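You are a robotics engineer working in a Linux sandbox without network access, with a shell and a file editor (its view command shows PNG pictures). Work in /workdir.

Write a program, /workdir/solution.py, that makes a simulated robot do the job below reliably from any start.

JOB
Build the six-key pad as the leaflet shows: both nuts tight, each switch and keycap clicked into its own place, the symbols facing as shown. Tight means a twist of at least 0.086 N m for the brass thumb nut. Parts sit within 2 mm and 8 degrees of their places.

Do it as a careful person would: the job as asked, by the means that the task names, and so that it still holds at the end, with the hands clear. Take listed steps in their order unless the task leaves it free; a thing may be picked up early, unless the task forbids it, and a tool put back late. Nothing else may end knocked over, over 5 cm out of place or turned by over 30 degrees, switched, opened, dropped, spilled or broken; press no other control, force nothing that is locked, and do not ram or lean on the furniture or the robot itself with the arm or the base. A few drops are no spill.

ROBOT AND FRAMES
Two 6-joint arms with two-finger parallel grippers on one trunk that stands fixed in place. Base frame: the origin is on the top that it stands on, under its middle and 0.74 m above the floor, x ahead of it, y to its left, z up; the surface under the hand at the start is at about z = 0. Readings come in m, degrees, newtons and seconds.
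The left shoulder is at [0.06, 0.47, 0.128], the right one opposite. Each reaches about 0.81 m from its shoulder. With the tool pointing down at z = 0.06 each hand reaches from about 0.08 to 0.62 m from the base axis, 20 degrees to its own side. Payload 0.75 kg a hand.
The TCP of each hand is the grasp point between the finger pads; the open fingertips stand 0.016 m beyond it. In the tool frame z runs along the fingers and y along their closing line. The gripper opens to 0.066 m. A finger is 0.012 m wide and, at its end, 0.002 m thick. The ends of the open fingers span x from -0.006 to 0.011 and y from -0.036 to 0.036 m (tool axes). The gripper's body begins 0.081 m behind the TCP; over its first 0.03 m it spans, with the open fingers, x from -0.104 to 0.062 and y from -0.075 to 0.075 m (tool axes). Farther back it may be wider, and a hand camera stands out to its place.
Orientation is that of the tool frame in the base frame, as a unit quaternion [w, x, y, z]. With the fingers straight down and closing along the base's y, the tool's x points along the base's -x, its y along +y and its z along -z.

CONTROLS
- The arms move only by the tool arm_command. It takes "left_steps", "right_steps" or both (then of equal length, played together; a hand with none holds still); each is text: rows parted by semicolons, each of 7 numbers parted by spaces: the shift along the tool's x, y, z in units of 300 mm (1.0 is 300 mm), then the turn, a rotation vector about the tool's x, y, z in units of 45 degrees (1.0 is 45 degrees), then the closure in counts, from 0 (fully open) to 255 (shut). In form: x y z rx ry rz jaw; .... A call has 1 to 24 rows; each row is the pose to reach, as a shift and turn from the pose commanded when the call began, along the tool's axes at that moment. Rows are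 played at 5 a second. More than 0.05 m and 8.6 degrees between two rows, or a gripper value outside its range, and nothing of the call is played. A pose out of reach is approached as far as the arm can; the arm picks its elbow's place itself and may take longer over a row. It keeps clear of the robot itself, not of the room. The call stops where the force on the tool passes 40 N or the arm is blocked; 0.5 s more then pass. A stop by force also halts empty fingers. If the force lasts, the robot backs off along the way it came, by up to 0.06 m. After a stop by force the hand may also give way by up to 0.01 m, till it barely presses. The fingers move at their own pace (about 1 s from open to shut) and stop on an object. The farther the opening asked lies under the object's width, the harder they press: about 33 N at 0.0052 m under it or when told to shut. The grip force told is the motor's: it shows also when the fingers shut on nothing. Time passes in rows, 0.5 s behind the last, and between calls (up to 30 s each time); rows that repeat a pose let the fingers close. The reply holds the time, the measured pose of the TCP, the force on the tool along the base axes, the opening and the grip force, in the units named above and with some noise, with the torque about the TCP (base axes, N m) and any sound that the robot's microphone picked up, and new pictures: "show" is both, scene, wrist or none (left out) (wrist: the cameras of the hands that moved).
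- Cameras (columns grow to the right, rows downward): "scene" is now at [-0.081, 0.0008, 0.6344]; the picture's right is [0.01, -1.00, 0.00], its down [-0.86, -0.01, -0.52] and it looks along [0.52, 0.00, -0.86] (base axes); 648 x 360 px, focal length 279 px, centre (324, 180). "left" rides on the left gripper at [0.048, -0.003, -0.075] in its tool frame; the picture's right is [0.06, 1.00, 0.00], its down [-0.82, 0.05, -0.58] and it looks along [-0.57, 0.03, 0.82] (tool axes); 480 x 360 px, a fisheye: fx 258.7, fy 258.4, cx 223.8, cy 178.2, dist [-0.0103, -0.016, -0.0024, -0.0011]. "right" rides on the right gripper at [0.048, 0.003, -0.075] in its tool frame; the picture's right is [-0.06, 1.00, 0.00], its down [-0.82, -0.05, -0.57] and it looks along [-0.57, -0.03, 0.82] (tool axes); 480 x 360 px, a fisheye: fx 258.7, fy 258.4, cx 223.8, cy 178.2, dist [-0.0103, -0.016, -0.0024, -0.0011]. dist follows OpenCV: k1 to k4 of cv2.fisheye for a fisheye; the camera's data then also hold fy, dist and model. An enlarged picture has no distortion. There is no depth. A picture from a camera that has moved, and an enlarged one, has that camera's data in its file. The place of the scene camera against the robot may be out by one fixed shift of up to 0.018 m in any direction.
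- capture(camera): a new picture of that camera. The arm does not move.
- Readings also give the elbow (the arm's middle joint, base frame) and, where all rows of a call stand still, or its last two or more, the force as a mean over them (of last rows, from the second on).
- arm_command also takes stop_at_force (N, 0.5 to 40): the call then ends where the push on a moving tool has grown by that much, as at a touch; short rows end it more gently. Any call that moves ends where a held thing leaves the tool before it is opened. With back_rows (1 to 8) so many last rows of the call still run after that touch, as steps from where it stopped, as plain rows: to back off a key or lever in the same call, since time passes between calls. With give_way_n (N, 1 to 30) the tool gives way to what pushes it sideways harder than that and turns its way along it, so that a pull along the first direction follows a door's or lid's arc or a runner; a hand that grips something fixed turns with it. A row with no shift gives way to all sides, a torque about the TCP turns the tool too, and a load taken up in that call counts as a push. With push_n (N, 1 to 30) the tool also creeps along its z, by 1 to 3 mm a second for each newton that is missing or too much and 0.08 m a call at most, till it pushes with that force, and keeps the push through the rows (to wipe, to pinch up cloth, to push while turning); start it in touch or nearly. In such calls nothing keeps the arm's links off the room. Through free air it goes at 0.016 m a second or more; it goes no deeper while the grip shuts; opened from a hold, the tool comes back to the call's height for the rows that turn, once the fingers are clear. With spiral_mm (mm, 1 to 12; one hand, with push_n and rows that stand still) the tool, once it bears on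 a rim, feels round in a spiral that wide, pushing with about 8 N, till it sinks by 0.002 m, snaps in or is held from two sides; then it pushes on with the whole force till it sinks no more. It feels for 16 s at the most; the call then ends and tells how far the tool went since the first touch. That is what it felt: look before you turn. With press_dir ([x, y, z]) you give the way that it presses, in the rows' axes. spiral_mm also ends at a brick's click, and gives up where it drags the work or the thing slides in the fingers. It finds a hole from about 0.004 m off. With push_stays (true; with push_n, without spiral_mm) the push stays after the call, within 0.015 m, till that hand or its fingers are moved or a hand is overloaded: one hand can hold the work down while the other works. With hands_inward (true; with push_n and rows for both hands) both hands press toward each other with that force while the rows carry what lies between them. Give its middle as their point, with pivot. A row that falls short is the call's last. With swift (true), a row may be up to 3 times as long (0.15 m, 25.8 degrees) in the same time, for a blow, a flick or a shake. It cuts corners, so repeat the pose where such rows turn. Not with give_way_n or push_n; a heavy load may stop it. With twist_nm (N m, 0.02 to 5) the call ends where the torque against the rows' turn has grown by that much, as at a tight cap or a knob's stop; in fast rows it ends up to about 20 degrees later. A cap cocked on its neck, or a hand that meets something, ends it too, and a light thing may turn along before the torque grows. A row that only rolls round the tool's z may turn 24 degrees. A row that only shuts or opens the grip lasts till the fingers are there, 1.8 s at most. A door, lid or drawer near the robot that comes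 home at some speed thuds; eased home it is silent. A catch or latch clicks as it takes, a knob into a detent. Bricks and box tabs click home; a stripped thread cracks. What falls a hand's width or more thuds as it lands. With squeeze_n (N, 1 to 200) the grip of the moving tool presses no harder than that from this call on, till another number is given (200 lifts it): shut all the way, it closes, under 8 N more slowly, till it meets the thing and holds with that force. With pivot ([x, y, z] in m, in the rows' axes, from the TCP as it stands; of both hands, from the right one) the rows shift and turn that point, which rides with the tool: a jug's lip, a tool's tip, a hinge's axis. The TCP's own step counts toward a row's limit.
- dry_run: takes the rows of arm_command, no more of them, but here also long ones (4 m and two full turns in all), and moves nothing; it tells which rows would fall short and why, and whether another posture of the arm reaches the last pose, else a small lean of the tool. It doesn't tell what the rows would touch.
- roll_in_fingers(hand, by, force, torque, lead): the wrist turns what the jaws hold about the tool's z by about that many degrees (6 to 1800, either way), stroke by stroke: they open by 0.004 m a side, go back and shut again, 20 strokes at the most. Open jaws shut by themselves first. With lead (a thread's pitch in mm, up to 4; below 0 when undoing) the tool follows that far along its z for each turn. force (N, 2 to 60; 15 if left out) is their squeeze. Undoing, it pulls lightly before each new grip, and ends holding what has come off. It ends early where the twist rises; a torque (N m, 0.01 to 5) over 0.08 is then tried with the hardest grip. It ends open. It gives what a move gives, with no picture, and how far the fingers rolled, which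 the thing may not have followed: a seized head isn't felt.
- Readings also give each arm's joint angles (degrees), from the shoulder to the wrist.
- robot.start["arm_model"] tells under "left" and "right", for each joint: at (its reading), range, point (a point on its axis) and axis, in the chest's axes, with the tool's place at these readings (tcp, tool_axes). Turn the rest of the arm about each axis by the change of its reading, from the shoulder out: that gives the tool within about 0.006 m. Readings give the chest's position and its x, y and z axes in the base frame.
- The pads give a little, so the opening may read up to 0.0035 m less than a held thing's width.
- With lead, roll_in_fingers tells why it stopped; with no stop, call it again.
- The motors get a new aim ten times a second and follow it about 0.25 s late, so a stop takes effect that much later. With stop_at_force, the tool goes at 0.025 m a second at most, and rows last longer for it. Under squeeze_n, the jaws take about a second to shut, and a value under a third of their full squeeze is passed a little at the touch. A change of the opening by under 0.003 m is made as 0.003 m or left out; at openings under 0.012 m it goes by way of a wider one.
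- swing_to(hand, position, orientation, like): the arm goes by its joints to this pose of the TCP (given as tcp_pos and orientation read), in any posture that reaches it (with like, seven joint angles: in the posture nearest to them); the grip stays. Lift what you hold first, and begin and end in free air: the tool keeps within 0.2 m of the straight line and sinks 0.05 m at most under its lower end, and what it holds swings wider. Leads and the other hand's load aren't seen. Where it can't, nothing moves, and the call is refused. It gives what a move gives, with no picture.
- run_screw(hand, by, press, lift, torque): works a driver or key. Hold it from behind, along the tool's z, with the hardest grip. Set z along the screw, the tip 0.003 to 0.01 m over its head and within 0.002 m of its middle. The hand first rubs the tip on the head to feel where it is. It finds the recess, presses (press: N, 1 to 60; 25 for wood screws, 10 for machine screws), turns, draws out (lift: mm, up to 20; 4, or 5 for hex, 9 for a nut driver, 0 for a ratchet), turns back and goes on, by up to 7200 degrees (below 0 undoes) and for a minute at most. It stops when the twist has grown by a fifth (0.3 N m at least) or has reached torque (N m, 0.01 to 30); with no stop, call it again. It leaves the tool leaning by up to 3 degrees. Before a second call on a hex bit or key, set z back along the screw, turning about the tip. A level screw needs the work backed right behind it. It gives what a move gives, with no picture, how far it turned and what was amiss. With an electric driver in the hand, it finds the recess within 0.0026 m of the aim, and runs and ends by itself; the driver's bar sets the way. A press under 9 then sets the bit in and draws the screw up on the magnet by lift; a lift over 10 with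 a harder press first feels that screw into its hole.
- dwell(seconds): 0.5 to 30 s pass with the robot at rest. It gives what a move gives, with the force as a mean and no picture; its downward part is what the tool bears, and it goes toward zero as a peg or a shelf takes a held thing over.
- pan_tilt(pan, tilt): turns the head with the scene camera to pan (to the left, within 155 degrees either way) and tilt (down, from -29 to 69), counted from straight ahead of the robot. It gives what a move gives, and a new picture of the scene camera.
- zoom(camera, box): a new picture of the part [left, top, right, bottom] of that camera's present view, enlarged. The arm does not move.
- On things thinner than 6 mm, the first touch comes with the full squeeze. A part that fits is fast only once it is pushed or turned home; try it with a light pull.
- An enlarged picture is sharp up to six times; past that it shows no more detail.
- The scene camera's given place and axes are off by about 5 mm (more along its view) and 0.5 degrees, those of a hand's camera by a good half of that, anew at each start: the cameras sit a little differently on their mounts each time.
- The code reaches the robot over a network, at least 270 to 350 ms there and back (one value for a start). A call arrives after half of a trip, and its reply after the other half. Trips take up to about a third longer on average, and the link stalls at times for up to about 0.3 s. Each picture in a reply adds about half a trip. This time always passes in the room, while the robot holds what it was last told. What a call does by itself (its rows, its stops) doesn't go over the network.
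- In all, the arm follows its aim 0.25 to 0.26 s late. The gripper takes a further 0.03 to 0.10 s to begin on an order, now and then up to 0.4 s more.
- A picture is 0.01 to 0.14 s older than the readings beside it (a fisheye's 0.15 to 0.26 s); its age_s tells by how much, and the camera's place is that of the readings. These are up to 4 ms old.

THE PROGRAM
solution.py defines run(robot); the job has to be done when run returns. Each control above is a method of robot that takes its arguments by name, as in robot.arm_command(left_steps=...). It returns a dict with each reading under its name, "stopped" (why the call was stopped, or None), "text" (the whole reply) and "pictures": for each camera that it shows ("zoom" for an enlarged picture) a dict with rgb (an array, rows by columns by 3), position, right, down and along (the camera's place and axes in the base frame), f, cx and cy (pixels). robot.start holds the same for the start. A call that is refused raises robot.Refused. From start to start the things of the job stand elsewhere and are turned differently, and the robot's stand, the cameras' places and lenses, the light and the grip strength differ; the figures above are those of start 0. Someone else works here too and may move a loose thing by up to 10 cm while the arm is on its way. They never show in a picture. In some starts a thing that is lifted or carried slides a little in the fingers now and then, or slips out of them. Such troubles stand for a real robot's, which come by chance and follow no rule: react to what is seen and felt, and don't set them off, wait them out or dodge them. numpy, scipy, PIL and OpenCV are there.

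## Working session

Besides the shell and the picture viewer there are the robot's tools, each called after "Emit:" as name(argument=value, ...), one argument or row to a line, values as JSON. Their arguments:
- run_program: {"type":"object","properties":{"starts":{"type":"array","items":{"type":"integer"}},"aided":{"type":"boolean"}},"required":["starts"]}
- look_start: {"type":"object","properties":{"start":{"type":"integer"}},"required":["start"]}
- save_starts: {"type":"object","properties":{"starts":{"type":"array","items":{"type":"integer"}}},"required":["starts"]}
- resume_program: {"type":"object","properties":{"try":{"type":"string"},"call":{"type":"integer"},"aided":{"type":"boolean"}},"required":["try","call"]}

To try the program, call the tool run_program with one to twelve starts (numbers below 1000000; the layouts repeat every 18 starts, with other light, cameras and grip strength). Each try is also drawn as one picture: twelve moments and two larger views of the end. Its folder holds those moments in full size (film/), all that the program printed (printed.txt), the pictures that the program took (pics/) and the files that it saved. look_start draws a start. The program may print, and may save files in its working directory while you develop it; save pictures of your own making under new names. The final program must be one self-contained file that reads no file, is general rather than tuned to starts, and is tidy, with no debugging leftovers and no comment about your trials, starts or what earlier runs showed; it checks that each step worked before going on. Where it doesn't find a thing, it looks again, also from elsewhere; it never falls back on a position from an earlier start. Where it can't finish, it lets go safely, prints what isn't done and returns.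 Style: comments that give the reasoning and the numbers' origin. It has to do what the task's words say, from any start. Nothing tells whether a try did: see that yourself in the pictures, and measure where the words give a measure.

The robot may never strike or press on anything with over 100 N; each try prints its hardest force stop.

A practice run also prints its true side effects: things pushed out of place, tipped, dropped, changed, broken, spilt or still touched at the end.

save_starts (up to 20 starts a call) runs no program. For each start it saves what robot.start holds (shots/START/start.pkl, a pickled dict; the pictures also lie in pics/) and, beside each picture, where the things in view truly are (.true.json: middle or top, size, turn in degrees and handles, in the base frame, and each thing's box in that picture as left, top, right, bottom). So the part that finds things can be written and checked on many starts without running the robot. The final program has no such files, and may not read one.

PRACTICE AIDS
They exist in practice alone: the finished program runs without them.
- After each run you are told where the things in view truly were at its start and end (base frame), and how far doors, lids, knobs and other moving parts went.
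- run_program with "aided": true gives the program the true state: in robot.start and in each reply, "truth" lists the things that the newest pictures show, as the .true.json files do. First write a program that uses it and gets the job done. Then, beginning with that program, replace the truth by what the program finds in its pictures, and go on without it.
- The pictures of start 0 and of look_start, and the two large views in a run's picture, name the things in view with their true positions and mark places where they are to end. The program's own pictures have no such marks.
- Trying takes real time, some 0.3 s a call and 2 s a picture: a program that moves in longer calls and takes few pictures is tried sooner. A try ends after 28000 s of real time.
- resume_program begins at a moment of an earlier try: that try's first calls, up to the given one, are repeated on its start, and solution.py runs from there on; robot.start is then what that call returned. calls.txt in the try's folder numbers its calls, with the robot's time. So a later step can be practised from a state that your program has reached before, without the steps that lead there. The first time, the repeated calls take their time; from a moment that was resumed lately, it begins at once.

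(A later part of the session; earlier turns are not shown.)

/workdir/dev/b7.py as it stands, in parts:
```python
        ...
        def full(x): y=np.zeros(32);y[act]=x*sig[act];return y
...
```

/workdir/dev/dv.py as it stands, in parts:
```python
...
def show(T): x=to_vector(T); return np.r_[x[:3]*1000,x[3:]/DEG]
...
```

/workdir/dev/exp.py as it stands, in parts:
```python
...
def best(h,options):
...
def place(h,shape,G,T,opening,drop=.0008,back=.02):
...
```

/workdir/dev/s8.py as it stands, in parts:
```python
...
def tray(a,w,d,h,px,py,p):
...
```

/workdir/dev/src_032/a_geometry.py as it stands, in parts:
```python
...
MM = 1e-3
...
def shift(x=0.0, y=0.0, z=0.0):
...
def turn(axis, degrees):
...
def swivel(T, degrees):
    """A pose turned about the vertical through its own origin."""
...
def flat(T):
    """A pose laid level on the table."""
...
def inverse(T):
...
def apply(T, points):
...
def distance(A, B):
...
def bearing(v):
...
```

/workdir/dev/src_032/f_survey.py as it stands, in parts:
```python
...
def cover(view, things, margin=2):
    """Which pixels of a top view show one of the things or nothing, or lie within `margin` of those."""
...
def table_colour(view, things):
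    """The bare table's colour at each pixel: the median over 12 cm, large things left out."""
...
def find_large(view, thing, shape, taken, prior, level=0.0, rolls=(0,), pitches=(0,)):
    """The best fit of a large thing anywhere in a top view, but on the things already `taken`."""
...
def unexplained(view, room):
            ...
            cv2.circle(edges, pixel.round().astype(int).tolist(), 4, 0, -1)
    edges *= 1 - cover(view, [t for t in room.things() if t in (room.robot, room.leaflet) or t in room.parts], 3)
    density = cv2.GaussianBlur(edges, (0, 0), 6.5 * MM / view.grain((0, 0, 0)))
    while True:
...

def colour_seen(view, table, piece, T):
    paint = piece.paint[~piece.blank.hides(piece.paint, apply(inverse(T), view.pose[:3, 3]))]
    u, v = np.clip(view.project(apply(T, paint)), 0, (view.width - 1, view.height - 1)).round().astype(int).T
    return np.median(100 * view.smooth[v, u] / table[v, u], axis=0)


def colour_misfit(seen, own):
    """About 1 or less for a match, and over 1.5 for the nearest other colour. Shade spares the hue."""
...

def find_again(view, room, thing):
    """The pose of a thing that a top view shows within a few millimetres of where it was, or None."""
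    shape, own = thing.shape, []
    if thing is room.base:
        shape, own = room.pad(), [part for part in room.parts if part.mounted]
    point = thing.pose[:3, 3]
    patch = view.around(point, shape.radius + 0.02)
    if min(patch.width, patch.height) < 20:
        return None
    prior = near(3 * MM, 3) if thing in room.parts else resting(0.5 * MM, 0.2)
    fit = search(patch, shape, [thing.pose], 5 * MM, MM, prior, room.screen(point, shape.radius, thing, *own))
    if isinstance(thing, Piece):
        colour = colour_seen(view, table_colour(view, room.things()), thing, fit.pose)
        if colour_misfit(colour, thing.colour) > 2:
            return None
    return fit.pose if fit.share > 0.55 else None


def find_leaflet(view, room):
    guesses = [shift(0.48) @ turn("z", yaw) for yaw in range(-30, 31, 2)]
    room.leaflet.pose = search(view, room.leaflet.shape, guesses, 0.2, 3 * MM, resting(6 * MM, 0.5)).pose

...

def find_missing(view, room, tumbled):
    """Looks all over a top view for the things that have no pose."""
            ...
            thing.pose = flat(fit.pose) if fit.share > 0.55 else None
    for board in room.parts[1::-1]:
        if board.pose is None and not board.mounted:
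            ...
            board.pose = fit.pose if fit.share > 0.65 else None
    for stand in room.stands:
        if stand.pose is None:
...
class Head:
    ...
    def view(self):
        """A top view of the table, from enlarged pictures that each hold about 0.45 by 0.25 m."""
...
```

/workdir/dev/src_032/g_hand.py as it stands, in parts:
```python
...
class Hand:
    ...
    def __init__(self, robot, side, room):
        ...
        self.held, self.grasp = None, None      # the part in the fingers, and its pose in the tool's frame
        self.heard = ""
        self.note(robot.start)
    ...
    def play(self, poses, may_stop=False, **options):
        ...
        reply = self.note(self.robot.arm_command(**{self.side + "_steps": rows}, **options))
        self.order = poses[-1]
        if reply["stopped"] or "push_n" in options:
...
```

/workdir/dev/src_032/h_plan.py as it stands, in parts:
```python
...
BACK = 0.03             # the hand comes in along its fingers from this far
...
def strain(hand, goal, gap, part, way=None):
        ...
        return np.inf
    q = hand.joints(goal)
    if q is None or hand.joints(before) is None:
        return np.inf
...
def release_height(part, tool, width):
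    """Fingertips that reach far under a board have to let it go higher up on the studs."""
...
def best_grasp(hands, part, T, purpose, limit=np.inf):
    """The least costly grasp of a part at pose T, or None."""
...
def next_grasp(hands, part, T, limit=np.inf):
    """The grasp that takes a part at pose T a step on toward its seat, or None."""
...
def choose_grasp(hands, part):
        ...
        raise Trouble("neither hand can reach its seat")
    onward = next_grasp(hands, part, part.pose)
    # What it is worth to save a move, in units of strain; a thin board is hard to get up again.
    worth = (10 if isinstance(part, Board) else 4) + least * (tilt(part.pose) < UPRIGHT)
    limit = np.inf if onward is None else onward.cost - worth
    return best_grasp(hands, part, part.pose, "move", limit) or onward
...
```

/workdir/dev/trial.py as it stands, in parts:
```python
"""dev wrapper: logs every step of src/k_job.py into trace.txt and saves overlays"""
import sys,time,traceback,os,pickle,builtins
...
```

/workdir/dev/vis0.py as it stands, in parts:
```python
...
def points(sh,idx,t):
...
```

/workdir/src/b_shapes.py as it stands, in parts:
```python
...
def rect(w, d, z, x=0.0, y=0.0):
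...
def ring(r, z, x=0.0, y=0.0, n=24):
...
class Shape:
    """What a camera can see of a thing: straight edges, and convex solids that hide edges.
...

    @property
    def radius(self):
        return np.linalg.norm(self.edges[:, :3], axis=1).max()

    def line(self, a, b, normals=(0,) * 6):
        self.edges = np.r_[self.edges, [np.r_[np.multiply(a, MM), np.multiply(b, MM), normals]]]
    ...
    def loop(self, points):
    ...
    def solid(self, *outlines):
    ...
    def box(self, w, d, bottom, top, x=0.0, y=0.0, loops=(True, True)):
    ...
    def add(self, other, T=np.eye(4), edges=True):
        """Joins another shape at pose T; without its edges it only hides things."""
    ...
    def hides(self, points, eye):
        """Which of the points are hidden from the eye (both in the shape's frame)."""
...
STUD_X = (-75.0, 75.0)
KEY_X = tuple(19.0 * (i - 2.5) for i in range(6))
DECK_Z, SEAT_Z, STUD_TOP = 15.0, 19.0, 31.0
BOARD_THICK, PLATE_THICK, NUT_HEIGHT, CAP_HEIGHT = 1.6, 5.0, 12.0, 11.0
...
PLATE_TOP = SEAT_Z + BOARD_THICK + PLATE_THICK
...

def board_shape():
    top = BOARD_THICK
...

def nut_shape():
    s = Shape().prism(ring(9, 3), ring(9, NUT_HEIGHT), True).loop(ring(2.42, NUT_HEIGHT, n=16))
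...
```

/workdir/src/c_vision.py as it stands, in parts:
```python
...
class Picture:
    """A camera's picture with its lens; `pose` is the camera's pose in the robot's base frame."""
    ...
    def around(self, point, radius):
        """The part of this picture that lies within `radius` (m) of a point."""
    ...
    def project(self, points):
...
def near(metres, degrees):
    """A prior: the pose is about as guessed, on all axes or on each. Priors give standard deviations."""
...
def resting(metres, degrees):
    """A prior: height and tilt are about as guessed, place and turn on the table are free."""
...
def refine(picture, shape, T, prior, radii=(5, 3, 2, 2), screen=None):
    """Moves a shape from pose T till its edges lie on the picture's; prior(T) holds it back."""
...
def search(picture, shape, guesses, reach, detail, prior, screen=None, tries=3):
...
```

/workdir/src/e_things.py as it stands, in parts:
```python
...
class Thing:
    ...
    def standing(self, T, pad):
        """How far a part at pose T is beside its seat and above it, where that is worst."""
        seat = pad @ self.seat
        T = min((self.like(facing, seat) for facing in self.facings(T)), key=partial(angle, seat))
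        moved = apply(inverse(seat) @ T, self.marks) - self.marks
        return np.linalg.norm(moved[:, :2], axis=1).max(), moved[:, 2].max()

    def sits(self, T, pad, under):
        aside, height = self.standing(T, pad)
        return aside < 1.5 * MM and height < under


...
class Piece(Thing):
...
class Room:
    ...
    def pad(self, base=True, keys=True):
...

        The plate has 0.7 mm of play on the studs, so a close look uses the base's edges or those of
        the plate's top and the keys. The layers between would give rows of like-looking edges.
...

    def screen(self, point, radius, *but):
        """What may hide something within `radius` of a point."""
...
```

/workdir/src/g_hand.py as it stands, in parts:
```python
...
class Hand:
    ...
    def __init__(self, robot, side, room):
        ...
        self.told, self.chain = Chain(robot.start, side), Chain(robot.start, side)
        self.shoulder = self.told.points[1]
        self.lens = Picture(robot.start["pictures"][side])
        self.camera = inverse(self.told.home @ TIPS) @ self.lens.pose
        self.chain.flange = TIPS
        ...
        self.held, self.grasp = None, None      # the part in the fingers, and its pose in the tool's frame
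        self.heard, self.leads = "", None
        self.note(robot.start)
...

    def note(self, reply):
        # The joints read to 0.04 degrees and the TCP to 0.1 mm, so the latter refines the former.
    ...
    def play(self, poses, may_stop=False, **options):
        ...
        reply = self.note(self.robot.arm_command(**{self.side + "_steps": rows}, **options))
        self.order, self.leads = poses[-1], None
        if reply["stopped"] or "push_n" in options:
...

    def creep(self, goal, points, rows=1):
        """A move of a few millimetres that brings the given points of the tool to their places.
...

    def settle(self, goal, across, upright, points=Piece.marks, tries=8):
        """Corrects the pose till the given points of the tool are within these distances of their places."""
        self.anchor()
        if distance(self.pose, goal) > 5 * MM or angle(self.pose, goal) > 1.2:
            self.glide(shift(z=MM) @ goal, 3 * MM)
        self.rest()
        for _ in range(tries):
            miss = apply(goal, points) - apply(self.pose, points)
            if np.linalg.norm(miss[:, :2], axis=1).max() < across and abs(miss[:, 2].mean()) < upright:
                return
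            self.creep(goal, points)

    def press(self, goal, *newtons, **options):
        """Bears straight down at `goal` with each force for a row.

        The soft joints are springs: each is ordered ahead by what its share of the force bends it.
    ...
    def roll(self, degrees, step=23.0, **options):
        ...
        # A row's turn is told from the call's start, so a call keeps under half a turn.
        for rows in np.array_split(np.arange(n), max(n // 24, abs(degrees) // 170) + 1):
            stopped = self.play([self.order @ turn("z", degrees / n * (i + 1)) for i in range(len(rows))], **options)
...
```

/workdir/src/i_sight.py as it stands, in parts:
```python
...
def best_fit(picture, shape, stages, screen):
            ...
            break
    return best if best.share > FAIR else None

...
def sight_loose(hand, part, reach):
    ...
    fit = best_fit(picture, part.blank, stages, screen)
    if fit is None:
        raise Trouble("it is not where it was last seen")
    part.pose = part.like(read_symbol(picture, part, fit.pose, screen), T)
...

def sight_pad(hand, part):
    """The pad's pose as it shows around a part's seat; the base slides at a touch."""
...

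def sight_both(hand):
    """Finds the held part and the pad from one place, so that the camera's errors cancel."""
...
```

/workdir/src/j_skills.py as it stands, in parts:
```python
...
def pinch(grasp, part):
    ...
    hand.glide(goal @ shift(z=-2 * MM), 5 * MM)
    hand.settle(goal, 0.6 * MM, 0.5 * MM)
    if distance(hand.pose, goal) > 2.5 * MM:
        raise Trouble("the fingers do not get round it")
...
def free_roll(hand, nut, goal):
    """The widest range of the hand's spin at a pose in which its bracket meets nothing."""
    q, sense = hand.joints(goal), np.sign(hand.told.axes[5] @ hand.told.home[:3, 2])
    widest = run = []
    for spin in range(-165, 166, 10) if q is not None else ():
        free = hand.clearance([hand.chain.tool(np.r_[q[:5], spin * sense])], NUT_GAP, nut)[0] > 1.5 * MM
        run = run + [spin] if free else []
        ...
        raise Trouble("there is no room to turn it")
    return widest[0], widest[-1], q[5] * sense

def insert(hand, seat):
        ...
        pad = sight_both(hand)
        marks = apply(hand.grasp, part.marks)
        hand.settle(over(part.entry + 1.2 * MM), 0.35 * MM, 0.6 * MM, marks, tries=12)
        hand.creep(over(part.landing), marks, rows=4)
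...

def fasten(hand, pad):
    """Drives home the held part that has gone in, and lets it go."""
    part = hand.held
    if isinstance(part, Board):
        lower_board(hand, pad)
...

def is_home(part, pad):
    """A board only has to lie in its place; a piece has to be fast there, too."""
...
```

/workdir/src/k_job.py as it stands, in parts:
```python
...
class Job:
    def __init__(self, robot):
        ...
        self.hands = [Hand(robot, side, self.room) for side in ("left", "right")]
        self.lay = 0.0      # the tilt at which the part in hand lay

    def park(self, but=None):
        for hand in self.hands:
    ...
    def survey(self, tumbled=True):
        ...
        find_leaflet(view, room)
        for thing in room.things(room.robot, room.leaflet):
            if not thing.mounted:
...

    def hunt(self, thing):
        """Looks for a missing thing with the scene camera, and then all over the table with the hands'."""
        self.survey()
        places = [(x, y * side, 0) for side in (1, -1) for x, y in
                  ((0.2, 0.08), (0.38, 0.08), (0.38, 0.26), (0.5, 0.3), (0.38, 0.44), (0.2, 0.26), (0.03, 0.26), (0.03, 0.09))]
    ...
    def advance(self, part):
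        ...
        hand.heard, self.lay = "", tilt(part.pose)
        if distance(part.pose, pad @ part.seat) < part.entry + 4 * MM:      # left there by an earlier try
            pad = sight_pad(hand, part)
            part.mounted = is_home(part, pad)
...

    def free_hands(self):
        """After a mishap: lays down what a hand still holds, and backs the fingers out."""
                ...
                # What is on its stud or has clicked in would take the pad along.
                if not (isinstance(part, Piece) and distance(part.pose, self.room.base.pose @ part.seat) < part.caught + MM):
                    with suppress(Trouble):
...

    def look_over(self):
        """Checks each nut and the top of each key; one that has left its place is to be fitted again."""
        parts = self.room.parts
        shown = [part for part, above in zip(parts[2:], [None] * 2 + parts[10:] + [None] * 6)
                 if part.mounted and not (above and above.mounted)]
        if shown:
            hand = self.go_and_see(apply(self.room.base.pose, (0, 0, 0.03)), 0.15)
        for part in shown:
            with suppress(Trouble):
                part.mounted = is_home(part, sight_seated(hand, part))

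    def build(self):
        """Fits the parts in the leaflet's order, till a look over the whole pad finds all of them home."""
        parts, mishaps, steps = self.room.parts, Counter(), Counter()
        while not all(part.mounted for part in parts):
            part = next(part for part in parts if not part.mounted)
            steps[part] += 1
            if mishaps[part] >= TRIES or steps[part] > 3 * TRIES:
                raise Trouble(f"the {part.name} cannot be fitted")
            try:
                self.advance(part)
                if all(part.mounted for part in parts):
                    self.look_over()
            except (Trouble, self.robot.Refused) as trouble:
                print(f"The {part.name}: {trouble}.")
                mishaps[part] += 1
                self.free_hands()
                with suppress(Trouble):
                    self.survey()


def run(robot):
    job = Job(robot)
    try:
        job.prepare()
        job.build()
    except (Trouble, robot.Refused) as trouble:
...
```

```bash
cd /workdir; cp -r src dev/src_035; python - <<'E'
import re
def sub(f,a,b,n=1):
    s=open(f).read(); assert s.count(a)>=1,(f,a); assert n!=1 or s.count(a)==1,(f,a,s.count(a)); open(f,'w').write(s.replace(a,b))
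def between(f,a,b,new):
    s=open(f).read(); i=s.index(a); j=s.index(b,i) if b else len(s); open(f,'w').write(s[:i]+new+s[j:])

# ---- shapes
f='src/b_shapes.py'
between(f,'def board_shape():','def nut_shape','''def rings_shape(places):
    """The circuit board's holes with their gilt rings."""
    s = Shape()
    for x in places:
        s.loop(ring(4.1, BOARD_THICK, x, n=16)).loop(ring(2.3 if x in STUD_X else 2.16, BOARD_THICK, x, n=16))
    return s


def board_shape():
    top = BOARD_THICK
    s = rings_shape(STUD_X + KEY_X).solid(rect(170, 32, 0), rect(170, 32, top))
    s.solid(rect(34, 20, 0, -43, 24), rect(34, 20, top, -43, 24))      # the tab
    s.solid(rect(28, 13, top, -43, 27), rect(28, 13, 5, -43, 27))      # the socket and the chip on it
    s.solid(rect(110, 8, -1.8), rect(110, 8, 0))                       # the switches' sockets underneath
    outline = np.array([(85, 16), (-26, 16), (-26, 34), (-60, 34), (-60, 16), (-85, 16), (-85, -16), (85, -16)])
    for z in (0, top):
        s.loop(np.c_[outline, np.full(8, z)])
    return s


def plate_shape():
    top, hole = PLATE_THICK, 14.24
    s = Shape().box(170, 32, 0, top)
    for x in STUD_X:
        s.loop(ring(2.2, top, x, n=16))
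    for x in KEY_X:
        s.loop(rect(hole, hole, top, x))
    # The holes can be seen through: only two rails and the bars between them hide anything.
    ends = np.r_[-85, np.add.outer(KEY_X, (-hole / 2, hole / 2)).ravel(), 85].reshape(-1, 2)
    bars = [(b - a, 32, (a + b) / 2, 0) for a, b in ends] + [(170, 16 - hole / 2, 0, y * (8 + hole / 4)) for y in (-1, 1)]
    s.solids = [Shape().box(w, d, 0, top, x, y).solids[0] for w, d, x, y in bars]
    return s


''')

# ---- things
f='src/e_things.py'
sub(f,'''        seat = pad @ self.seat
        T = min((self.like(facing, seat) for facing in self.facings(T)), key=partial(angle, seat))
        moved = apply(inverse(seat) @ T, self.marks) - self.marks
''','''        seat = pad @ self.seat
        moved = apply(inverse(seat) @ self.like(T, seat), self.marks) - self.marks
''')
sub(f,'''        return aside < 1.5 * MM and height < under
''','''        return aside < 1.8 * MM and -2 * MM < height < under

    def by_seat(self, pad):
        """Whether it was last seen on its seat or just over it."""
        return self.pose is not None and distance(self.pose, pad @ self.seat) < self.entry + 4 * MM
''')
sub(f,"The plate has 0.7 mm of play on the studs","The plate has about 1 mm of play on the studs")

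# ---- hand
f='src/g_hand.py'
sub(f,'self.heard, self.leads = "", None','self.heard = ""')
sub(f,'self.order, self.leads = poses[-1], None','self.order = poses[-1]')
sub(f,'''        self.shoulder = self.told.points[1]
''','''        self.shoulder = self.told.points[1]
        self.sense = np.sign(self.told.axes[5] @ self.told.home[:3, 2])     # of the last joint, to drive a nut down
''')
between(f,'    @property\n    def spin','    def note','''    @property
    def spin(self):
        return self.q[5] * self.sense

''')
between(f,'    def creep(','    def press','''    def settle(self, goal, across, upright, points=Piece.marks, tries=8):
        """Corrects the pose till the given points of the tool are within these distances of their places.

        The joints stick and slip by some 0.2 degrees, so each try lands anew, about 0.6 mm off.
        The fewer tries are left, the less choosy it pays to be.
        """
        self.anchor()
        for ease in np.linspace(1, 1.5, tries) ** 2:
            self.rest()
            miss = (apply(goal, points) - apply(self.pose, points)) / ease
            if np.linalg.norm(miss[:, :2], axis=1).max() < across and abs(miss[:, 2].mean()) < upright:
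                return
            self.glide(goal)

''')
sub(f,"max(n // 24, abs(degrees) // 170) + 1","max((n - 1) // 24, abs(degrees) // 170) + 1")
sub(f,'''    def screen(self, point, radius, *but):''','''    def look_wide(self):
        self.rest()
        picture = Picture(self.listen(self.robot.capture(camera=self.side))["pictures"][self.side])
        picture.pose = self.viewpoint(self.q)
        return picture

    def screen(self, point, radius, *but):''')

# ---- plan
f='src/h_plan.py'
sub(f,'''    onward = next_grasp(hands, part, part.pose)
''','''    onward = next_grasp(hands, part, part.pose)
    if onward is not None and part.by_seat(hands[0].room.base.pose):
        return onward
''')

# ---- survey
f='src/f_survey.py'
sub(f,'''    edges *= 1 - cover(view, [t for t in room.things() if t in (room.robot, room.leaflet) or t in room.parts], 3)
''','''    found = [part for part in room.things() if part in room.parts and not (part.mounted and isinstance(part, Board))]
    edges *= 1 - cover(view, [room.robot, room.leaflet, *found], 3)
''')
between(f,'def find_again(','def find_leaflet','''def find_again(view, room, thing):
    """The pose of a thing that a top view shows within a few millimetres of where it was, or None."""
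    shape, own, reach, yaws = thing.shape, [], 5 * MM, (0,)
    if thing is room.base:
        # One key further along, the pad still fits fairly well, so the search has to reach the better place.
        shape, own, reach, yaws = room.pad(), [part for part in room.parts if part.mounted], 0.05, range(-8, 9, 2)
    point = thing.pose[:3, 3]
    patch = view.around(point, shape.radius + reach + 0.015)
    if min(patch.width, patch.height) < 20:
        return None
    prior = near(3 * MM, 3) if thing in room.parts else resting(0.5 * MM, 0.2)
    fit = search(patch, shape, [swivel(thing.pose, yaw) for yaw in yaws], reach, MM, prior,
                 room.screen(point, shape.radius, thing, *own))
    if isinstance(thing, Piece):
        colour = colour_seen(view, table_colour(view, room.things()), thing, fit.pose)
        if colour_misfit(colour, thing.colour) > 2:
            return None
    return fit.pose if fit.share > 0.55 else None


''')
between(f,'    for board in room.parts[1::-1]:','    for stand in room.stands','''    for board, level in product(room.parts[1::-1], (8, PLATE_TOP)):
        if board.pose is None and not board.mounted:
            # Half off its stand, a board leans by up to 35 degrees across and 8 along. Dropped, it may lie on the pad.
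            beneath = room.stands if level < DECK_Z else [room.base, room.parts[0], *room.stands]
            fit = find_large(view, board, board.shape, room.things(*beneath), resting(30 * MM, 15), level * MM,
                             (-30, -15, 0, 15, 30), (-6, 0, 6))
            printed = cover(view, [room.leaflet])[pixels_of(view, fit.pose[None, :3, 3])].any()
            board.pose = fit.pose if fit.share > 0.65 and not printed else None
''')
sub(f,'''def colour_seen(view, table, piece, T):
    paint = piece.paint[~piece.blank.hides(piece.paint, apply(inverse(T), view.pose[:3, 3]))]
    u, v = np.clip(view.project(apply(T, paint)), 0, (view.width - 1, view.height - 1)).round().astype(int).T
    return np.median(100 * view.smooth[v, u] / table[v, u], axis=0)
''','''def pixels_of(view, points):
    """The rows and the columns at which points show."""
    return tuple(np.clip(view.project(points), 0, (view.width - 1, view.height - 1)).round().astype(int).T[::-1])


def colour_seen(view, table, piece, T):
    at = pixels_of(view, apply(T, piece.paint[~piece.blank.hides(piece.paint, apply(inverse(T), view.pose[:3, 3]))]))
    return np.median(100 * view.smooth[at] / table[at], axis=0)
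''')

# ---- sight
f='src/i_sight.py'
sub(f,"    return best if best.share > FAIR else None","    return best if best.share > FAIR and best.count > 50 else None")
sub(f,'''    if fit is None:
        raise Trouble("it is not where it was last seen")''','''    if fit is None or apply(fit.pose, part.shape.corners)[:, 2].min() < -4 * MM:
        raise Trouble("it is not where it was last seen")''')
between(f,'def sight_pad(','def sight_both','''def pad_screen(hand):
    room = hand.room
    return hand.screen(room.base.pose[:3, 3], 0.12, room.base, *(part for part in room.parts if part.mounted))


def sight_whole(hand):
    """Finds a pad that has moved by some centimetres, in a view that takes in its ends."""
    base = hand.room.base
    guesses = [shift(x, y) @ swivel(base.pose, yaw)
               for x, y in product((-0.02, 0, 0.02), repeat=2) for yaw in range(-24, 25, 4)]
    fit = search(hand.look_wide(), hand.room.pad(), guesses, 0.012, 1.5 * MM, resting(MM, 0.3), pad_screen(hand), 6)
    if fit.share < FAIR:
        raise Trouble("the pad is not where it was last seen")
    base.pose = flat(fit.pose)


def sight_pad(hand, part):
    """The pad's pose as it shows around a part's seat; the base slides at a touch."""
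    room, plated = hand.room, hand.room.parts[1].mounted
    for again in (False, True):
        seat = room.base.pose @ part.seat
        picture = hand.look(apply(seat, part.shape.corners), 35 * MM)
        fit = best_fit(picture, room.pad(base=not plated), [([room.base.pose], 3 * MM, resting(MM, 0.3))], pad_screen(hand))
        # All keys look alike from close by, so after a larger shift this might be the next one.
        if fit is not None and (again or fit.share > 0.8 and distance(fit.pose @ part.seat, seat) < 2.5 * MM):
            break
        if again:
            raise Trouble("the pad does not show around its seat")
        sight_whole(hand)
    if plated and isinstance(part, Nut):        # its stud belongs to the base
        play = near(np.array([0.6, 0.6, 0.05]) * MM, (0.03, 0.03, 0.4))
        fit = refine(picture, room.pad(keys=False), fit.pose, partial(play, fit.pose), (6, 4, 3, 2), pad_screen(hand))
    room.base.pose = flat(fit.pose)
    return fit.pose


def sight_layers(hand):
    """The move that would bring the plate's holes over those of the circuit board under it."""
    (board, plate), rings = hand.room.parts[:2], rings_shape(KEY_X)
    under = sight_pad(hand, plate) @ board.seat
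    picture = hand.look(apply(under, rings.edges[:, :3]), 6 * MM)
    play = near(np.array([3, 3, 0.02]) * MM, (0.02, 0.02, 1))
    fit = best_fit(picture, rings, [([swivel(under, yaw) for yaw in (-0.6, 0, 0.6)], 3.5 * MM, play)],
                   hand.screen(under[:3, 3], 0.06, hand.room.base, board))
    if fit is None:
        raise Trouble("the circuit board does not show through the plate")
    return fit.pose @ inverse(under)


''')

# ---- skills
f='src/j_skills.py'
sub(f,"hand.settle(goal, 0.6 * MM, 0.5 * MM)\n","hand.settle(goal, 0.7 * MM, 0.5 * MM)\n")
sub(f,"    q, sense = hand.joints(goal), np.sign(hand.told.axes[5] @ hand.told.home[:3, 2])\n","    q = hand.joints(goal)\n")
sub(f,"spin * sense])]","spin * hand.sense])]")
sub(f,"q[5] * sense","q[5] * hand.sense")
between(f,'        marks = apply(hand.grasp, part.marks)\n','def is_home','''        hand.settle(over(part.entry + 1.2 * MM), 0.33 * MM, 0.6 * MM, apply(hand.grasp, part.marks), tries=10)
        hand.glide(over(part.landing), MM)
        if isinstance(part, Piece):
            hand.press(over(part.landing), 3, 6, 6)
        pad = sight_both(hand)
        if isinstance(part, Switch) and not is_in(hand, pad) and part.standing(part.pose, pad)[1] < part.landing:
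            # Its hole leaves 0.15 mm a side, which is finer than the arm: it feels its way in.
            hand.hold(2, may_stop=True, push_n=18, spiral_mm=2)
            pad = sight_both(hand)
        if is_in(hand, pad):
            return pad
    raise Trouble("it does not go in")


def clicked(hand):
    return "snap" in hand.heard or "click" in hand.heard


def is_in(hand, pad):
    return clicked(hand) or hand.held.sits(hand.held.pose, pad, hand.held.caught)


def lower_board(hand, pad):
    """Lowers the held board along the studs, to where it can be let go."""
    board = hand.held
    height = release_height(board, inverse(hand.grasp), hand.gap) + 0.6 * MM
    goal = shift(z=height) @ board.like(pad @ board.seat, board.pose) @ inverse(hand.grasp)
    hand.glide(shift(z=MM) @ goal, 2 * MM)
    hand.settle(goal, 0.45 * MM, 0.5 * MM, apply(hand.grasp, board.marks), tries=5)


def line_up(grasp, plate):
    """From BACK over the loose plate: shifts it till its holes lie over those of the circuit board.

    Each board has play on the studs, but a switch has to pass through both: its pin has 0.35 mm
    to spare in the one and its body 0.15 mm in the other.
    """
    hand, keys = grasp.hand, rect(95, 0, 0) * MM
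    for spare in (0.4, 0.45, 0.55, 0.7):
        move, holes = sight_layers(hand), apply(plate.pose, keys)
        if np.linalg.norm(apply(move, holes) - holes, axis=1).max() < spare * MM:
            return
        pinch(grasp, plate)
        goal = shift(z=0.8 * MM) @ sight_layers(hand) @ hand.pose
        hand.glide(shift(z=0.8 * MM) @ hand.pose)
        hand.settle(goal, 0.3 * MM, 0.4 * MM, apply(hand.grasp, keys), tries=10)
        hand.open(grasp.opening)
        hand.lift(0.025)


def click_home(hand):
    """Presses harder and harder till it clicks; the robot itself stops at 40 N."""
    start = hand.pose
    for force in range(10, 39, 4):
        # The part slides in the fingers, so each push counts from the height that has been reached.
        sunk = start[2, 3] - hand.pose[2, 3]
        if clicked(hand) or sunk > 6 * MM or hand.press(shift(z=-sunk) @ start, force - 2, force, force, may_stop=True):
            break
    return clicked(hand)


def stroke(hand, degrees, step, twist):
    """Turns the held nut by up to so many degrees; tells whether the twist ended that."""
    # Pressed down, the base stays put; left free, it turns along at about 0.08 N m.
    hand.press(hand.pose, 6, 12, 12)
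    calls = int(np.ceil(degrees / 110))
    for _ in range(calls):
        stopped = hand.roll(degrees / calls, step, twist_nm=twist, may_stop=True)
        if stopped and "torque" not in stopped:
            raise Trouble(stopped)
        if stopped:
            return True
    return False


def regrip(hand, spin, aside):
    """Lets the nut go, turns back to `spin` and takes it again, `aside` of the pads' middle. Returns its height."""
    nut = hand.held
    let_go(hand, NUT_GAP)
    hand.anchor()
    hand.roll(spin - hand.spin)
    pad = sight_seated(hand, nut)
    if not nut.sits(nut.pose, pad, nut.caught):
        raise Trouble("it has come off its stud")
    nut.pose = shift(*nut.pose[:3, 3]) @ turn("z", bearing(-hand.pose[:3, 0]))
    tool = shift(aside, 0, nut.tips) @ DOWN
    if distance(hand.pose, nut.pose @ tool) > 6 * MM:
        raise Trouble("the pad has slid away")
    hand.settle(nut.pose @ tool, 0.55 * MM, 0.8 * MM)
    close_on(hand, nut, inverse(tool), nut.width)
    return nut.standing(nut.pose, pad)[1]


def tighten(hand, pad, until):
    """Runs the held nut down, some seven turns, till it is under the height `until` or else tight.

    For the long strokes it has to sit on the wrist's axis, near the pads' rear edge, where a hard
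    twist would squeeze it out. So these end at half the twist, and a short one from the pads'
    middle finishes it. A stop comes a quarter of a second late, hence the slow rows near the end.
    """
    nut = hand.held
    first, last, _ = free_roll(hand, nut, hand.pose)
    height, finishing = nut.standing(nut.pose, pad)[1], 0
    for _ in range(40):
        if height < until:
            return False
        if finishing:
            finishing -= 1
            if stroke(hand, 45, 2, TWIST) and height < nut.home:
                return True
        elif stroke(hand, last - hand.spin, 5 if height < 1.3 * MM else 15, TWIST / 2) and height < 1.3 * MM:
            finishing = 3
        height = regrip(hand, first, 0 if finishing else -TIPS[0, 3])
    raise Trouble("it does not get tight")


def fasten(hand, pad, loosely):
    """Drives home the held part that has gone in, and lets it go. A nut may be left `loosely`, 2 mm up."""
    part = hand.held
    if isinstance(part, Board):
        lower_board(hand, pad)
    elif isinstance(part, Nut):
        part.fast = tighten(hand, pad, 2.6 * MM if loosely else -np.inf)
    else:
        part.fast = click_home(hand)
    let_go(hand, hand.gap + 9)
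    hand.lift(0.025)


''')

# ---- job
f='src/k_job.py'
sub(f,'''        self.lay = 0.0      # the tilt at which the part in hand lay
''','''        self.lay = 0.0      # the tilt at which the part in hand lay
        self.lined_up = False
''')
between(f,'        for thing in room.things(room.robot, room.leaflet):','    def hunt','''        pad = room.base.pose
        riders = [] if pad is None else [part for part in room.parts if part.by_seat(pad)]
        if pad is not None:
            room.base.pose = find_again(view, room, room.base)
        if room.base.pose is None:
            room.base.pose = find_flat(view, room, room.base, room.pad())
        for part in riders:
            part.pose = None if room.base.pose is None else room.base.pose @ inverse(pad) @ part.pose
        for thing in room.things(room.robot, room.leaflet, room.base):
            if not thing.mounted:
                thing.pose = find_again(view, room, thing)
        find_missing(view, room, tumbled)

''')
sub(f,'''        """Looks for a missing thing with the scene camera, and then all over the table with the hands'."""
        self.survey()
''','''        """Looks for a missing thing with the scene camera, and with the hands' at its seat and all over the table."""
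        self.survey()
        if thing.pose is None and thing in self.room.parts and self.room.base.pose is not None:
            try:
                sight_seated(self.go_and_see(apply(self.room.base.pose, thing.seat[:3, 3]), 0.13), thing)
            except Trouble:
                thing.pose = None
''')
sub(f,"        if distance(part.pose, pad @ part.seat) < part.entry + 4 * MM:      # left there by an earlier try\n","        if part.by_seat(pad):       # an earlier step has left it there\n")
sub(f,'''        fasten(hand, pad)
        part.mounted = is_home(part, sight_seated(hand, part))
        if not part.mounted:
''','''        loosely = isinstance(part, Nut) and not self.lined_up
        fasten(hand, pad, loosely)
        part.mounted = is_home(part, sight_seated(hand, part))
        if loosely:
            self.line_up()
        elif not part.mounted:
''')
sub(f,'''    def free_hands(self):''','''    def line_up(self):
        """Starting a nut jolts the loose boards, so they are lined up after that and before it clamps them."""
        plate = self.room.parts[1]
        grasp = best_grasp(self.hands, plate, self.room.base.pose @ plate.seat, "move")
        if grasp is not None:
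            self.go(grasp.hand, self.room.base.pose @ plate.seat @ grasp.tool @ shift(z=-BACK), grasp.opening)
            line_up(grasp, plate)
        self.lined_up = True

    def free_hands(self):''')
sub(f,"if not (isinstance(part, Piece) and distance(part.pose, self.room.base.pose @ part.seat) < part.caught + MM):","if not (part.mounted or distance(part.pose, self.room.base.pose @ part.seat) < part.caught + MM):")
between(f,'    def look_over(self):','def run(robot)','''    def look_over(self):
        """Checks the mounted parts that no other covers; one that has left its place is to be fitted again."""
        parts = self.room.parts
        covers = parts[1:3] + [None] * 2 + parts[10:] + [None] * 6
        shown = [part for part, above in zip(parts, covers) if part.mounted and not (above and above.mounted)]
        if shown:
            hand = self.go_and_see(apply(self.room.base.pose, (0, 0, 0.03)), 0.15)
        for part in shown:
            with suppress(Trouble):
                part.mounted = is_home(part, sight_seated(hand, part))

    def build(self, parts):
        """Fits the parts in their order, till a look over the whole pad finds all of them home."""
        mishaps, steps = Counter(), Counter()
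        while not all(part.mounted for part in parts):
            part = next(part for part in parts if not part.mounted)
            steps[part] += 1
            if mishaps[part] >= TRIES or steps[part] > 3 * TRIES:
                raise Trouble(f"the {part.name} cannot be fitted")
            try:
                self.advance(part)
                if all(part.mounted for part in parts):
                    self.look_over()
            except (Trouble, self.robot.Refused) as trouble:
                print(f"The {part.name}: {trouble}.")
                mishaps[part] += 1
                self.free_hands()
                with suppress(Trouble):
                    self.survey()
                    if mishaps[part] % 2 == 0 and self.room.base.pose is not None:
                        self.look_over()


''')
sub(f,"job.build()","job.build(job.room.parts)")

f='src/f_survey.py'
between(f,'def find_missing(','    for board, level','''def find_flat(view, room, thing, shape):
    """The pose of the base or the tray, wherever on the table a top view shows it, or None."""
    taken = [other for other in room.things() if not other.mounted and other not in room.parts[2:]]
    fit = find_large(view, thing, shape, taken, resting(MM, 0.3))
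    return flat(fit.pose) if fit.share > 0.55 else None


def find_missing(view, room, tumbled):
    """Looks all over a top view for the things that have no pose."""
    for thing, shape in ((room.base, room.pad()), (room.tray, room.tray.shape)):
        if thing.pose is None:
            thing.pose = find_flat(view, room, thing, shape)
''')
E
grep -n "leads\|creep" src/*.py; sed -n 85,110p src/j_skills.py
```

```text
src/g_hand.py:284:        """Lets the arm come to a stand: it creeps on for a moment after a move."""
        if isinstance(part, Switch) and not is_in(hand, pad) and part.standing(part.pose, pad)[1] < part.landing:
            # Its hole leaves 0.15 mm a side, which is finer than the arm: it feels its way in.
            hand.hold(2, may_stop=True, push_n=18, spiral_mm=2)
            pad = sight_both(hand)
        if is_in(hand, pad):
            return pad
    raise Trouble("it does not go in")


def clicked(hand):
    return "snap" in hand.heard or "click" in hand.heard


def is_in(hand, pad):
    return clicked(hand) or hand.held.sits(hand.held.pose, pad, hand.held.caught)


def lower_board(hand, pad):
    """Lowers the held board along the studs, to where it can be let go."""
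    board = hand.held
    height = release_height(board, inverse(hand.grasp), hand.gap) + 0.6 * MM
    goal = shift(z=height) @ board.like(pad @ board.seat, board.pose) @ inverse(hand.grasp)
    hand.glide(shift(z=MM) @ goal, 2 * MM)
    hand.settle(goal, 0.45 * MM, 0.5 * MM, apply(hand.grasp, board.marks), tries=5)
```

```bash
cd /workdir; wc -l src/*.py; python -c "
import sys; sys.path.insert(0,'src'); import k_job; print('imports ok')"; cat src/k_job.py | sed -n 50,200p; cat dev/dv.py
```

```text
    95 src/a_geometry.py
   263 src/b_shapes.py
   220 src/c_vision.py
    70 src/d_arm.py
   197 src/e_things.py
   300 src/f_survey.py
   328 src/g_hand.py
   203 src/h_plan.py
   168 src/i_sight.py
   213 src/j_skills.py
   235 src/k_job.py
  2292 total
imports ok
                self.survey(tumbled=False)
                base = self.room.base.pose
                if base is None or distance(base, landmark) > 2 * MM or angle(base, landmark) > 1:
                    raise Trouble("the base was moved while the arms were calibrated on it")
                self.room.base.pose = landmark
                return
            except Trouble as trouble:
                print(f"Looking again: {trouble}.")
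                for part in self.room.parts:
                    part.pose = None
        raise Trouble("the cameras do not show the work")

    def survey(self, tumbled=True):
        """With the arms out of the way, checks where everything is."""
        self.park()
        room, view = self.room, self.head.view()
        find_leaflet(view, room)
        pad = room.base.pose
        riders = [] if pad is None else [part for part in room.parts if part.by_seat(pad)]
        if pad is not None:
            room.base.pose = find_again(view, room, room.base)
        if room.base.pose is None:
            room.base.pose = find_flat(view, room, room.base, room.pad())
        for part in riders:
            part.pose = None if room.base.pose is None else room.base.pose @ inverse(pad) @ part.pose
        for thing in room.things(room.robot, room.leaflet, room.base):
            if not thing.mounted:
                thing.pose = find_again(view, room, thing)
        find_missing(view, room, tumbled)

    def hunt(self, thing):
        """Looks for a missing thing with the scene camera, and with the hands' at its seat and all over the table."""
        self.survey()
        if thing.pose is None and thing in self.room.parts and self.room.base.pose is not None:
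            try:
                sight_seated(self.go_and_see(apply(self.room.base.pose, thing.seat[:3, 3]), 0.13), thing)
            except Trouble:
                thing.pose = None
        places = [(x, y * side, 0) for side in (1, -1) for x, y in
                  ((0.2, 0.08), (0.38, 0.08), (0.38, 0.26), (0.5, 0.3), (0.38, 0.44), (0.2, 0.26), (0.03, 0.26), (0.03, 0.09))]
        for place in np.array(places):
            if thing.pose is not None:
                return
            with suppress(Trouble):
                hand = self.go_and_see(place, 0.24)
                view = top_view(hand.look([place], 0.15))
                fingers = Thing("fingers", finger_screen(hand.gap))
                fingers.pose = hand.pose
                view.blind = cover(view, [fingers], 4)
                find_missing(view, self.room, tumbled=True)
        if thing.pose is None:
            raise Trouble(f"no camera shows the {thing.name}")

    # ---- building

    def approach(self, part):
        """Chooses a grasp and brings its hand over the part; the close look may change the choice."""
        there = None
        for _ in range(3):
            grasp = choose_grasp(self.hands, part)
            if grasp is None and there is not None:
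                break
            if grasp is None:       # the scene camera's millimetres may be all that is missing
                there = self.go_and_see(part.pose[:3, 3], 0.15)
            else:
                goal = part.pose @ grasp.tool @ shift(z=-BACK)
                if there is grasp.hand and distance(there.pose, goal) < 0.018 and angle(there.pose, goal) < 15:
                    there.opening = grasp.opening
                    return grasp
                there = grasp.hand
                self.go(there, goal, grasp.opening)
            sight_loose(there, part, 0.01)
        if grasp is None:
            raise Trouble("neither hand can get at it")
        return grasp

    def lay_down(self, hand, roll=False):
        """Puts the held part on the table, as it lay before or rolled one step nearer to upright."""
        part, tilted = hand.held, self.lay
        rest = next_rest(part, tilted) if roll else min(part.rests, key=lambda rest: abs(rest - tilted))
        put_down(hand, choose_spot(self.hands, hand, rest))

    def advance(self, part):
        """Takes a part one step on: to a better place, nearer to upright, or home."""
        for thing in (self.room.base, part):
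            if thing.pose is None:
                self.hunt(thing)
        grasp, pad = self.approach(part), self.room.base.pose
        hand, begun = grasp.hand, False
        hand.heard, self.lay = "", tilt(part.pose)
        if part.by_seat(pad):       # an earlier step has left it there
            pad = sight_pad(hand, part)
            part.mounted = is_home(part, pad)
            if part.mounted:
                return
            begun = isinstance(part, Piece) and grasp.purpose == "seat" and part.sits(part.pose, pad, part.caught)
        part.fast = False
        pinch(grasp, part)
        if not begun:
            hand.lift(0.025)
            sight_held(hand)
            seat = choose_seat(hand, part, inverse(hand.grasp), hand.gap)[1] if grasp.purpose == "seat" else None
            if seat is None:
                return self.lay_down(hand, grasp.purpose == "roll")
            pad = insert(hand, seat)
        loosely = isinstance(part, Nut) and not self.lined_up
        fasten(hand, pad, loosely)
        part.mounted = is_home(part, sight_seated(hand, part))
        if loosely:
            self.line_up()
        elif not part.mounted:
            raise Trouble("it is not home")

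    def line_up(self):
        """Starting a nut jolts the loose boards, so they are lined up after that and before it clamps them."""
        plate = self.room.parts[1]
        grasp = best_grasp(self.hands, plate, self.room.base.pose @ plate.seat, "move")
        if grasp is not None:
            self.go(grasp.hand, self.room.base.pose @ plate.seat @ grasp.tool @ shift(z=-BACK), grasp.opening)
            line_up(grasp, plate)
        self.lined_up = True

    def free_hands(self):
        """After a mishap: lays down what a hand still holds, and backs the fingers out."""
        for hand in self.hands:
            part = hand.held
            if part is not None and hand.gap > 8:
                part.pose = hand.pose @ hand.grasp
                # What is on its stud or has clicked in would take the pad along.
                if not (part.mounted or distance(part.pose, self.room.base.pose @ part.seat) < part.caught + MM):
                    with suppress(Trouble):
                        hand.lift(0.025)
                        self.lay_down(hand)
                if hand.held is not None:
                    with suppress(Trouble):
                        hand.glide(shift(z=-hand.pose[2, 3]) @ hand.pose, 5 * MM, stop_at_force=8, may_stop=True)
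            if hand.pose[2, 3] < 0.06 or hand.held is not None:
                hand.open(hand.gap + 8)
                with suppress(Trouble):
                    hand.lift(0.03)

    def look_over(self):
        """Checks the mounted parts that no other covers; one that has left its place is to be fitted again."""
        parts = self.room.parts
        covers = parts[1:3] + [None] * 2 + parts[10:] + [None] * 6
        shown = [part for part, above in zip(parts, covers) if part.mounted and not (above and above.mounted)]
        if shown:
            hand = self.go_and_see(apply(self.room.base.pose, (0, 0, 0.03)), 0.15)
        for part in shown:
            with suppress(Trouble):
                part.mounted = is_home(part, sight_seated(hand, part))
"""dev helpers"""
import sys,pickle,json,glob,os
sys.path.insert(0,'/workdir/src')
from c_vision import *
np.set_printoptions(precision=2,suppress=True,linewidth=200)
def show(T): x=to_vector(T); return np.r_[x[:3]*1000,x[3:]/DEG]
def draw(pic,sh,T,img=None,col=(255,0,255),k=1,screen=None,step=3):
    img=cv2.resize(pic.rgb,None,fx=k,fy=k,interpolation=cv2.INTER_CUBIC) if img is None else img
    for u in (Outline(pic,sh,T,step,screen).pixels+.5)*k-.5: cv2.circle(img,(int(round(u[0]*16)),int(round(u[1]*16))),6,col,-1,cv2.LINE_AA,4)
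    return img
def grid(imgs,out,cols=3,scale=1):
    h=max(i.shape[0] for i in imgs);w=max(i.shape[1] for i in imgs);M=np.zeros((h*((len(imgs)+cols-1)//cols),w*cols,3),np.uint8)
    for k,i in enumerate(imgs): M[k//cols*h:k//cols*h+i.shape[0],k%cols*w:k%cols*w+i.shape[1]]=i
    if scale!=1: M=cv2.resize(M,None,fx=scale,fy=scale,interpolation=cv2.INTER_AREA)
    cv2.imwrite('/workdir/pics/'+out,M[...,::-1])
def log(run): return pickle.load(open(glob.glob(f'/workdir/runs/{run}*/log.pkl')[0],'rb'))
def truth(n):
    out={}
    for m in (n%18,n%18+18,n%18+36):
        for f in glob.glob(f'/workdir/shots/{m}/pics/*.true.json'):
            for t in json.load(open(f))['things']:
                k=t['name']
                if k in out and np.linalg.norm(np.subtract(out[k]['centre'],t['centre']))>.01: k+='2'
                out[k]=t
    return out
def tcp(r,s):
    q=r[s+'_orientation']; return pose(Rotation.from_quat([*q[1:],q[0]]).as_matrix(),r[s+'_tcp_pos'])
def bundle(groups,make,par,free,rounds=(4,3,2),prior=None,pw=0.3,screen=None):
    """groups: list of dict(pics=[(pic,arg)],T=pose,T0=); make(arg,**par)->Shape. Linearised joint solve."""
    for r in rounds:
        for it in range(2):
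            H=np.eye(len(free))*pw**2; g=np.zeros(len(free)); back=[]; shares=[]
            for G in groups:
                Js=[];Ps=[];rs=[];ws=[]
                for pic,arg in G['pics']:
                    sh=make(arg,**par); o=Outline(pic,sh,G['T'],screen=G.get('screen'))
                    if len(o.points)<5: continue
                    o.match(r); res,J=o.misfit(G['T']); e=sh.edges[o.edge]; d=e[:,3:6]-e[:,:3]; t=((o.points-e[:,:3])*d).sum(1)/(d*d).sum(1)
                    cols=[]
                    for k in free:
                        key=(str(arg),k)
                        e2=make(arg,**{**par,k:par[k]+1e-3}).edges[o.edge]
                        dp=(e2[:,:3]+(e2[:,3:6]-e2[:,:3])*t[:,None]-o.points)/1e-3
                        cols.append((J[:,:3]*dp).sum(1))
                    Js.append(J);Ps.append(np.stack(cols,1));rs.append(res);ws.append(o.weights/(1+(res/max(.5,r*.3))**2)); shares.append(np.mean((np.abs(res)<1)*np.minimum(1,o.weights/.4)))
                J,P,res,w=map(np.concatenate,(Js,Ps,rs,ws))
                L=np.diag(1/np.array(prior or (.05,.05,.05,1,1,1))**2)*10
                A=J.T@(J*w[:,None])+L; b=J.T@(res*w)-(L@to_vector(inverse(G['T0'])@G['T']) if 'T0' in G else 0); Bm=J.T@(P*w[:,None]); Ai=np.linalg.inv(A)
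                H+=P.T@(P*w[:,None])-Bm.T@Ai@Bm; g+=P.T@(res*w)-Bm.T@Ai@b; back.append((Ai,b,Bm))
            x=np.linalg.solve(H,g); par={**par,**{k:par[k]+v for k,v in zip(free,x)}}
            for G,(Ai,b,Bm) in zip(groups,back): G['T']=G['T']@from_vector(Ai@(b-Bm@x))
    print({k:(round(float(par[k]),2),round(float(s),2)) for k,s in zip(free,np.sqrt(np.diag(np.linalg.inv(H))))},'share',np.round(np.percentile(shares,[0,25,50,100]),2))
    return par
```

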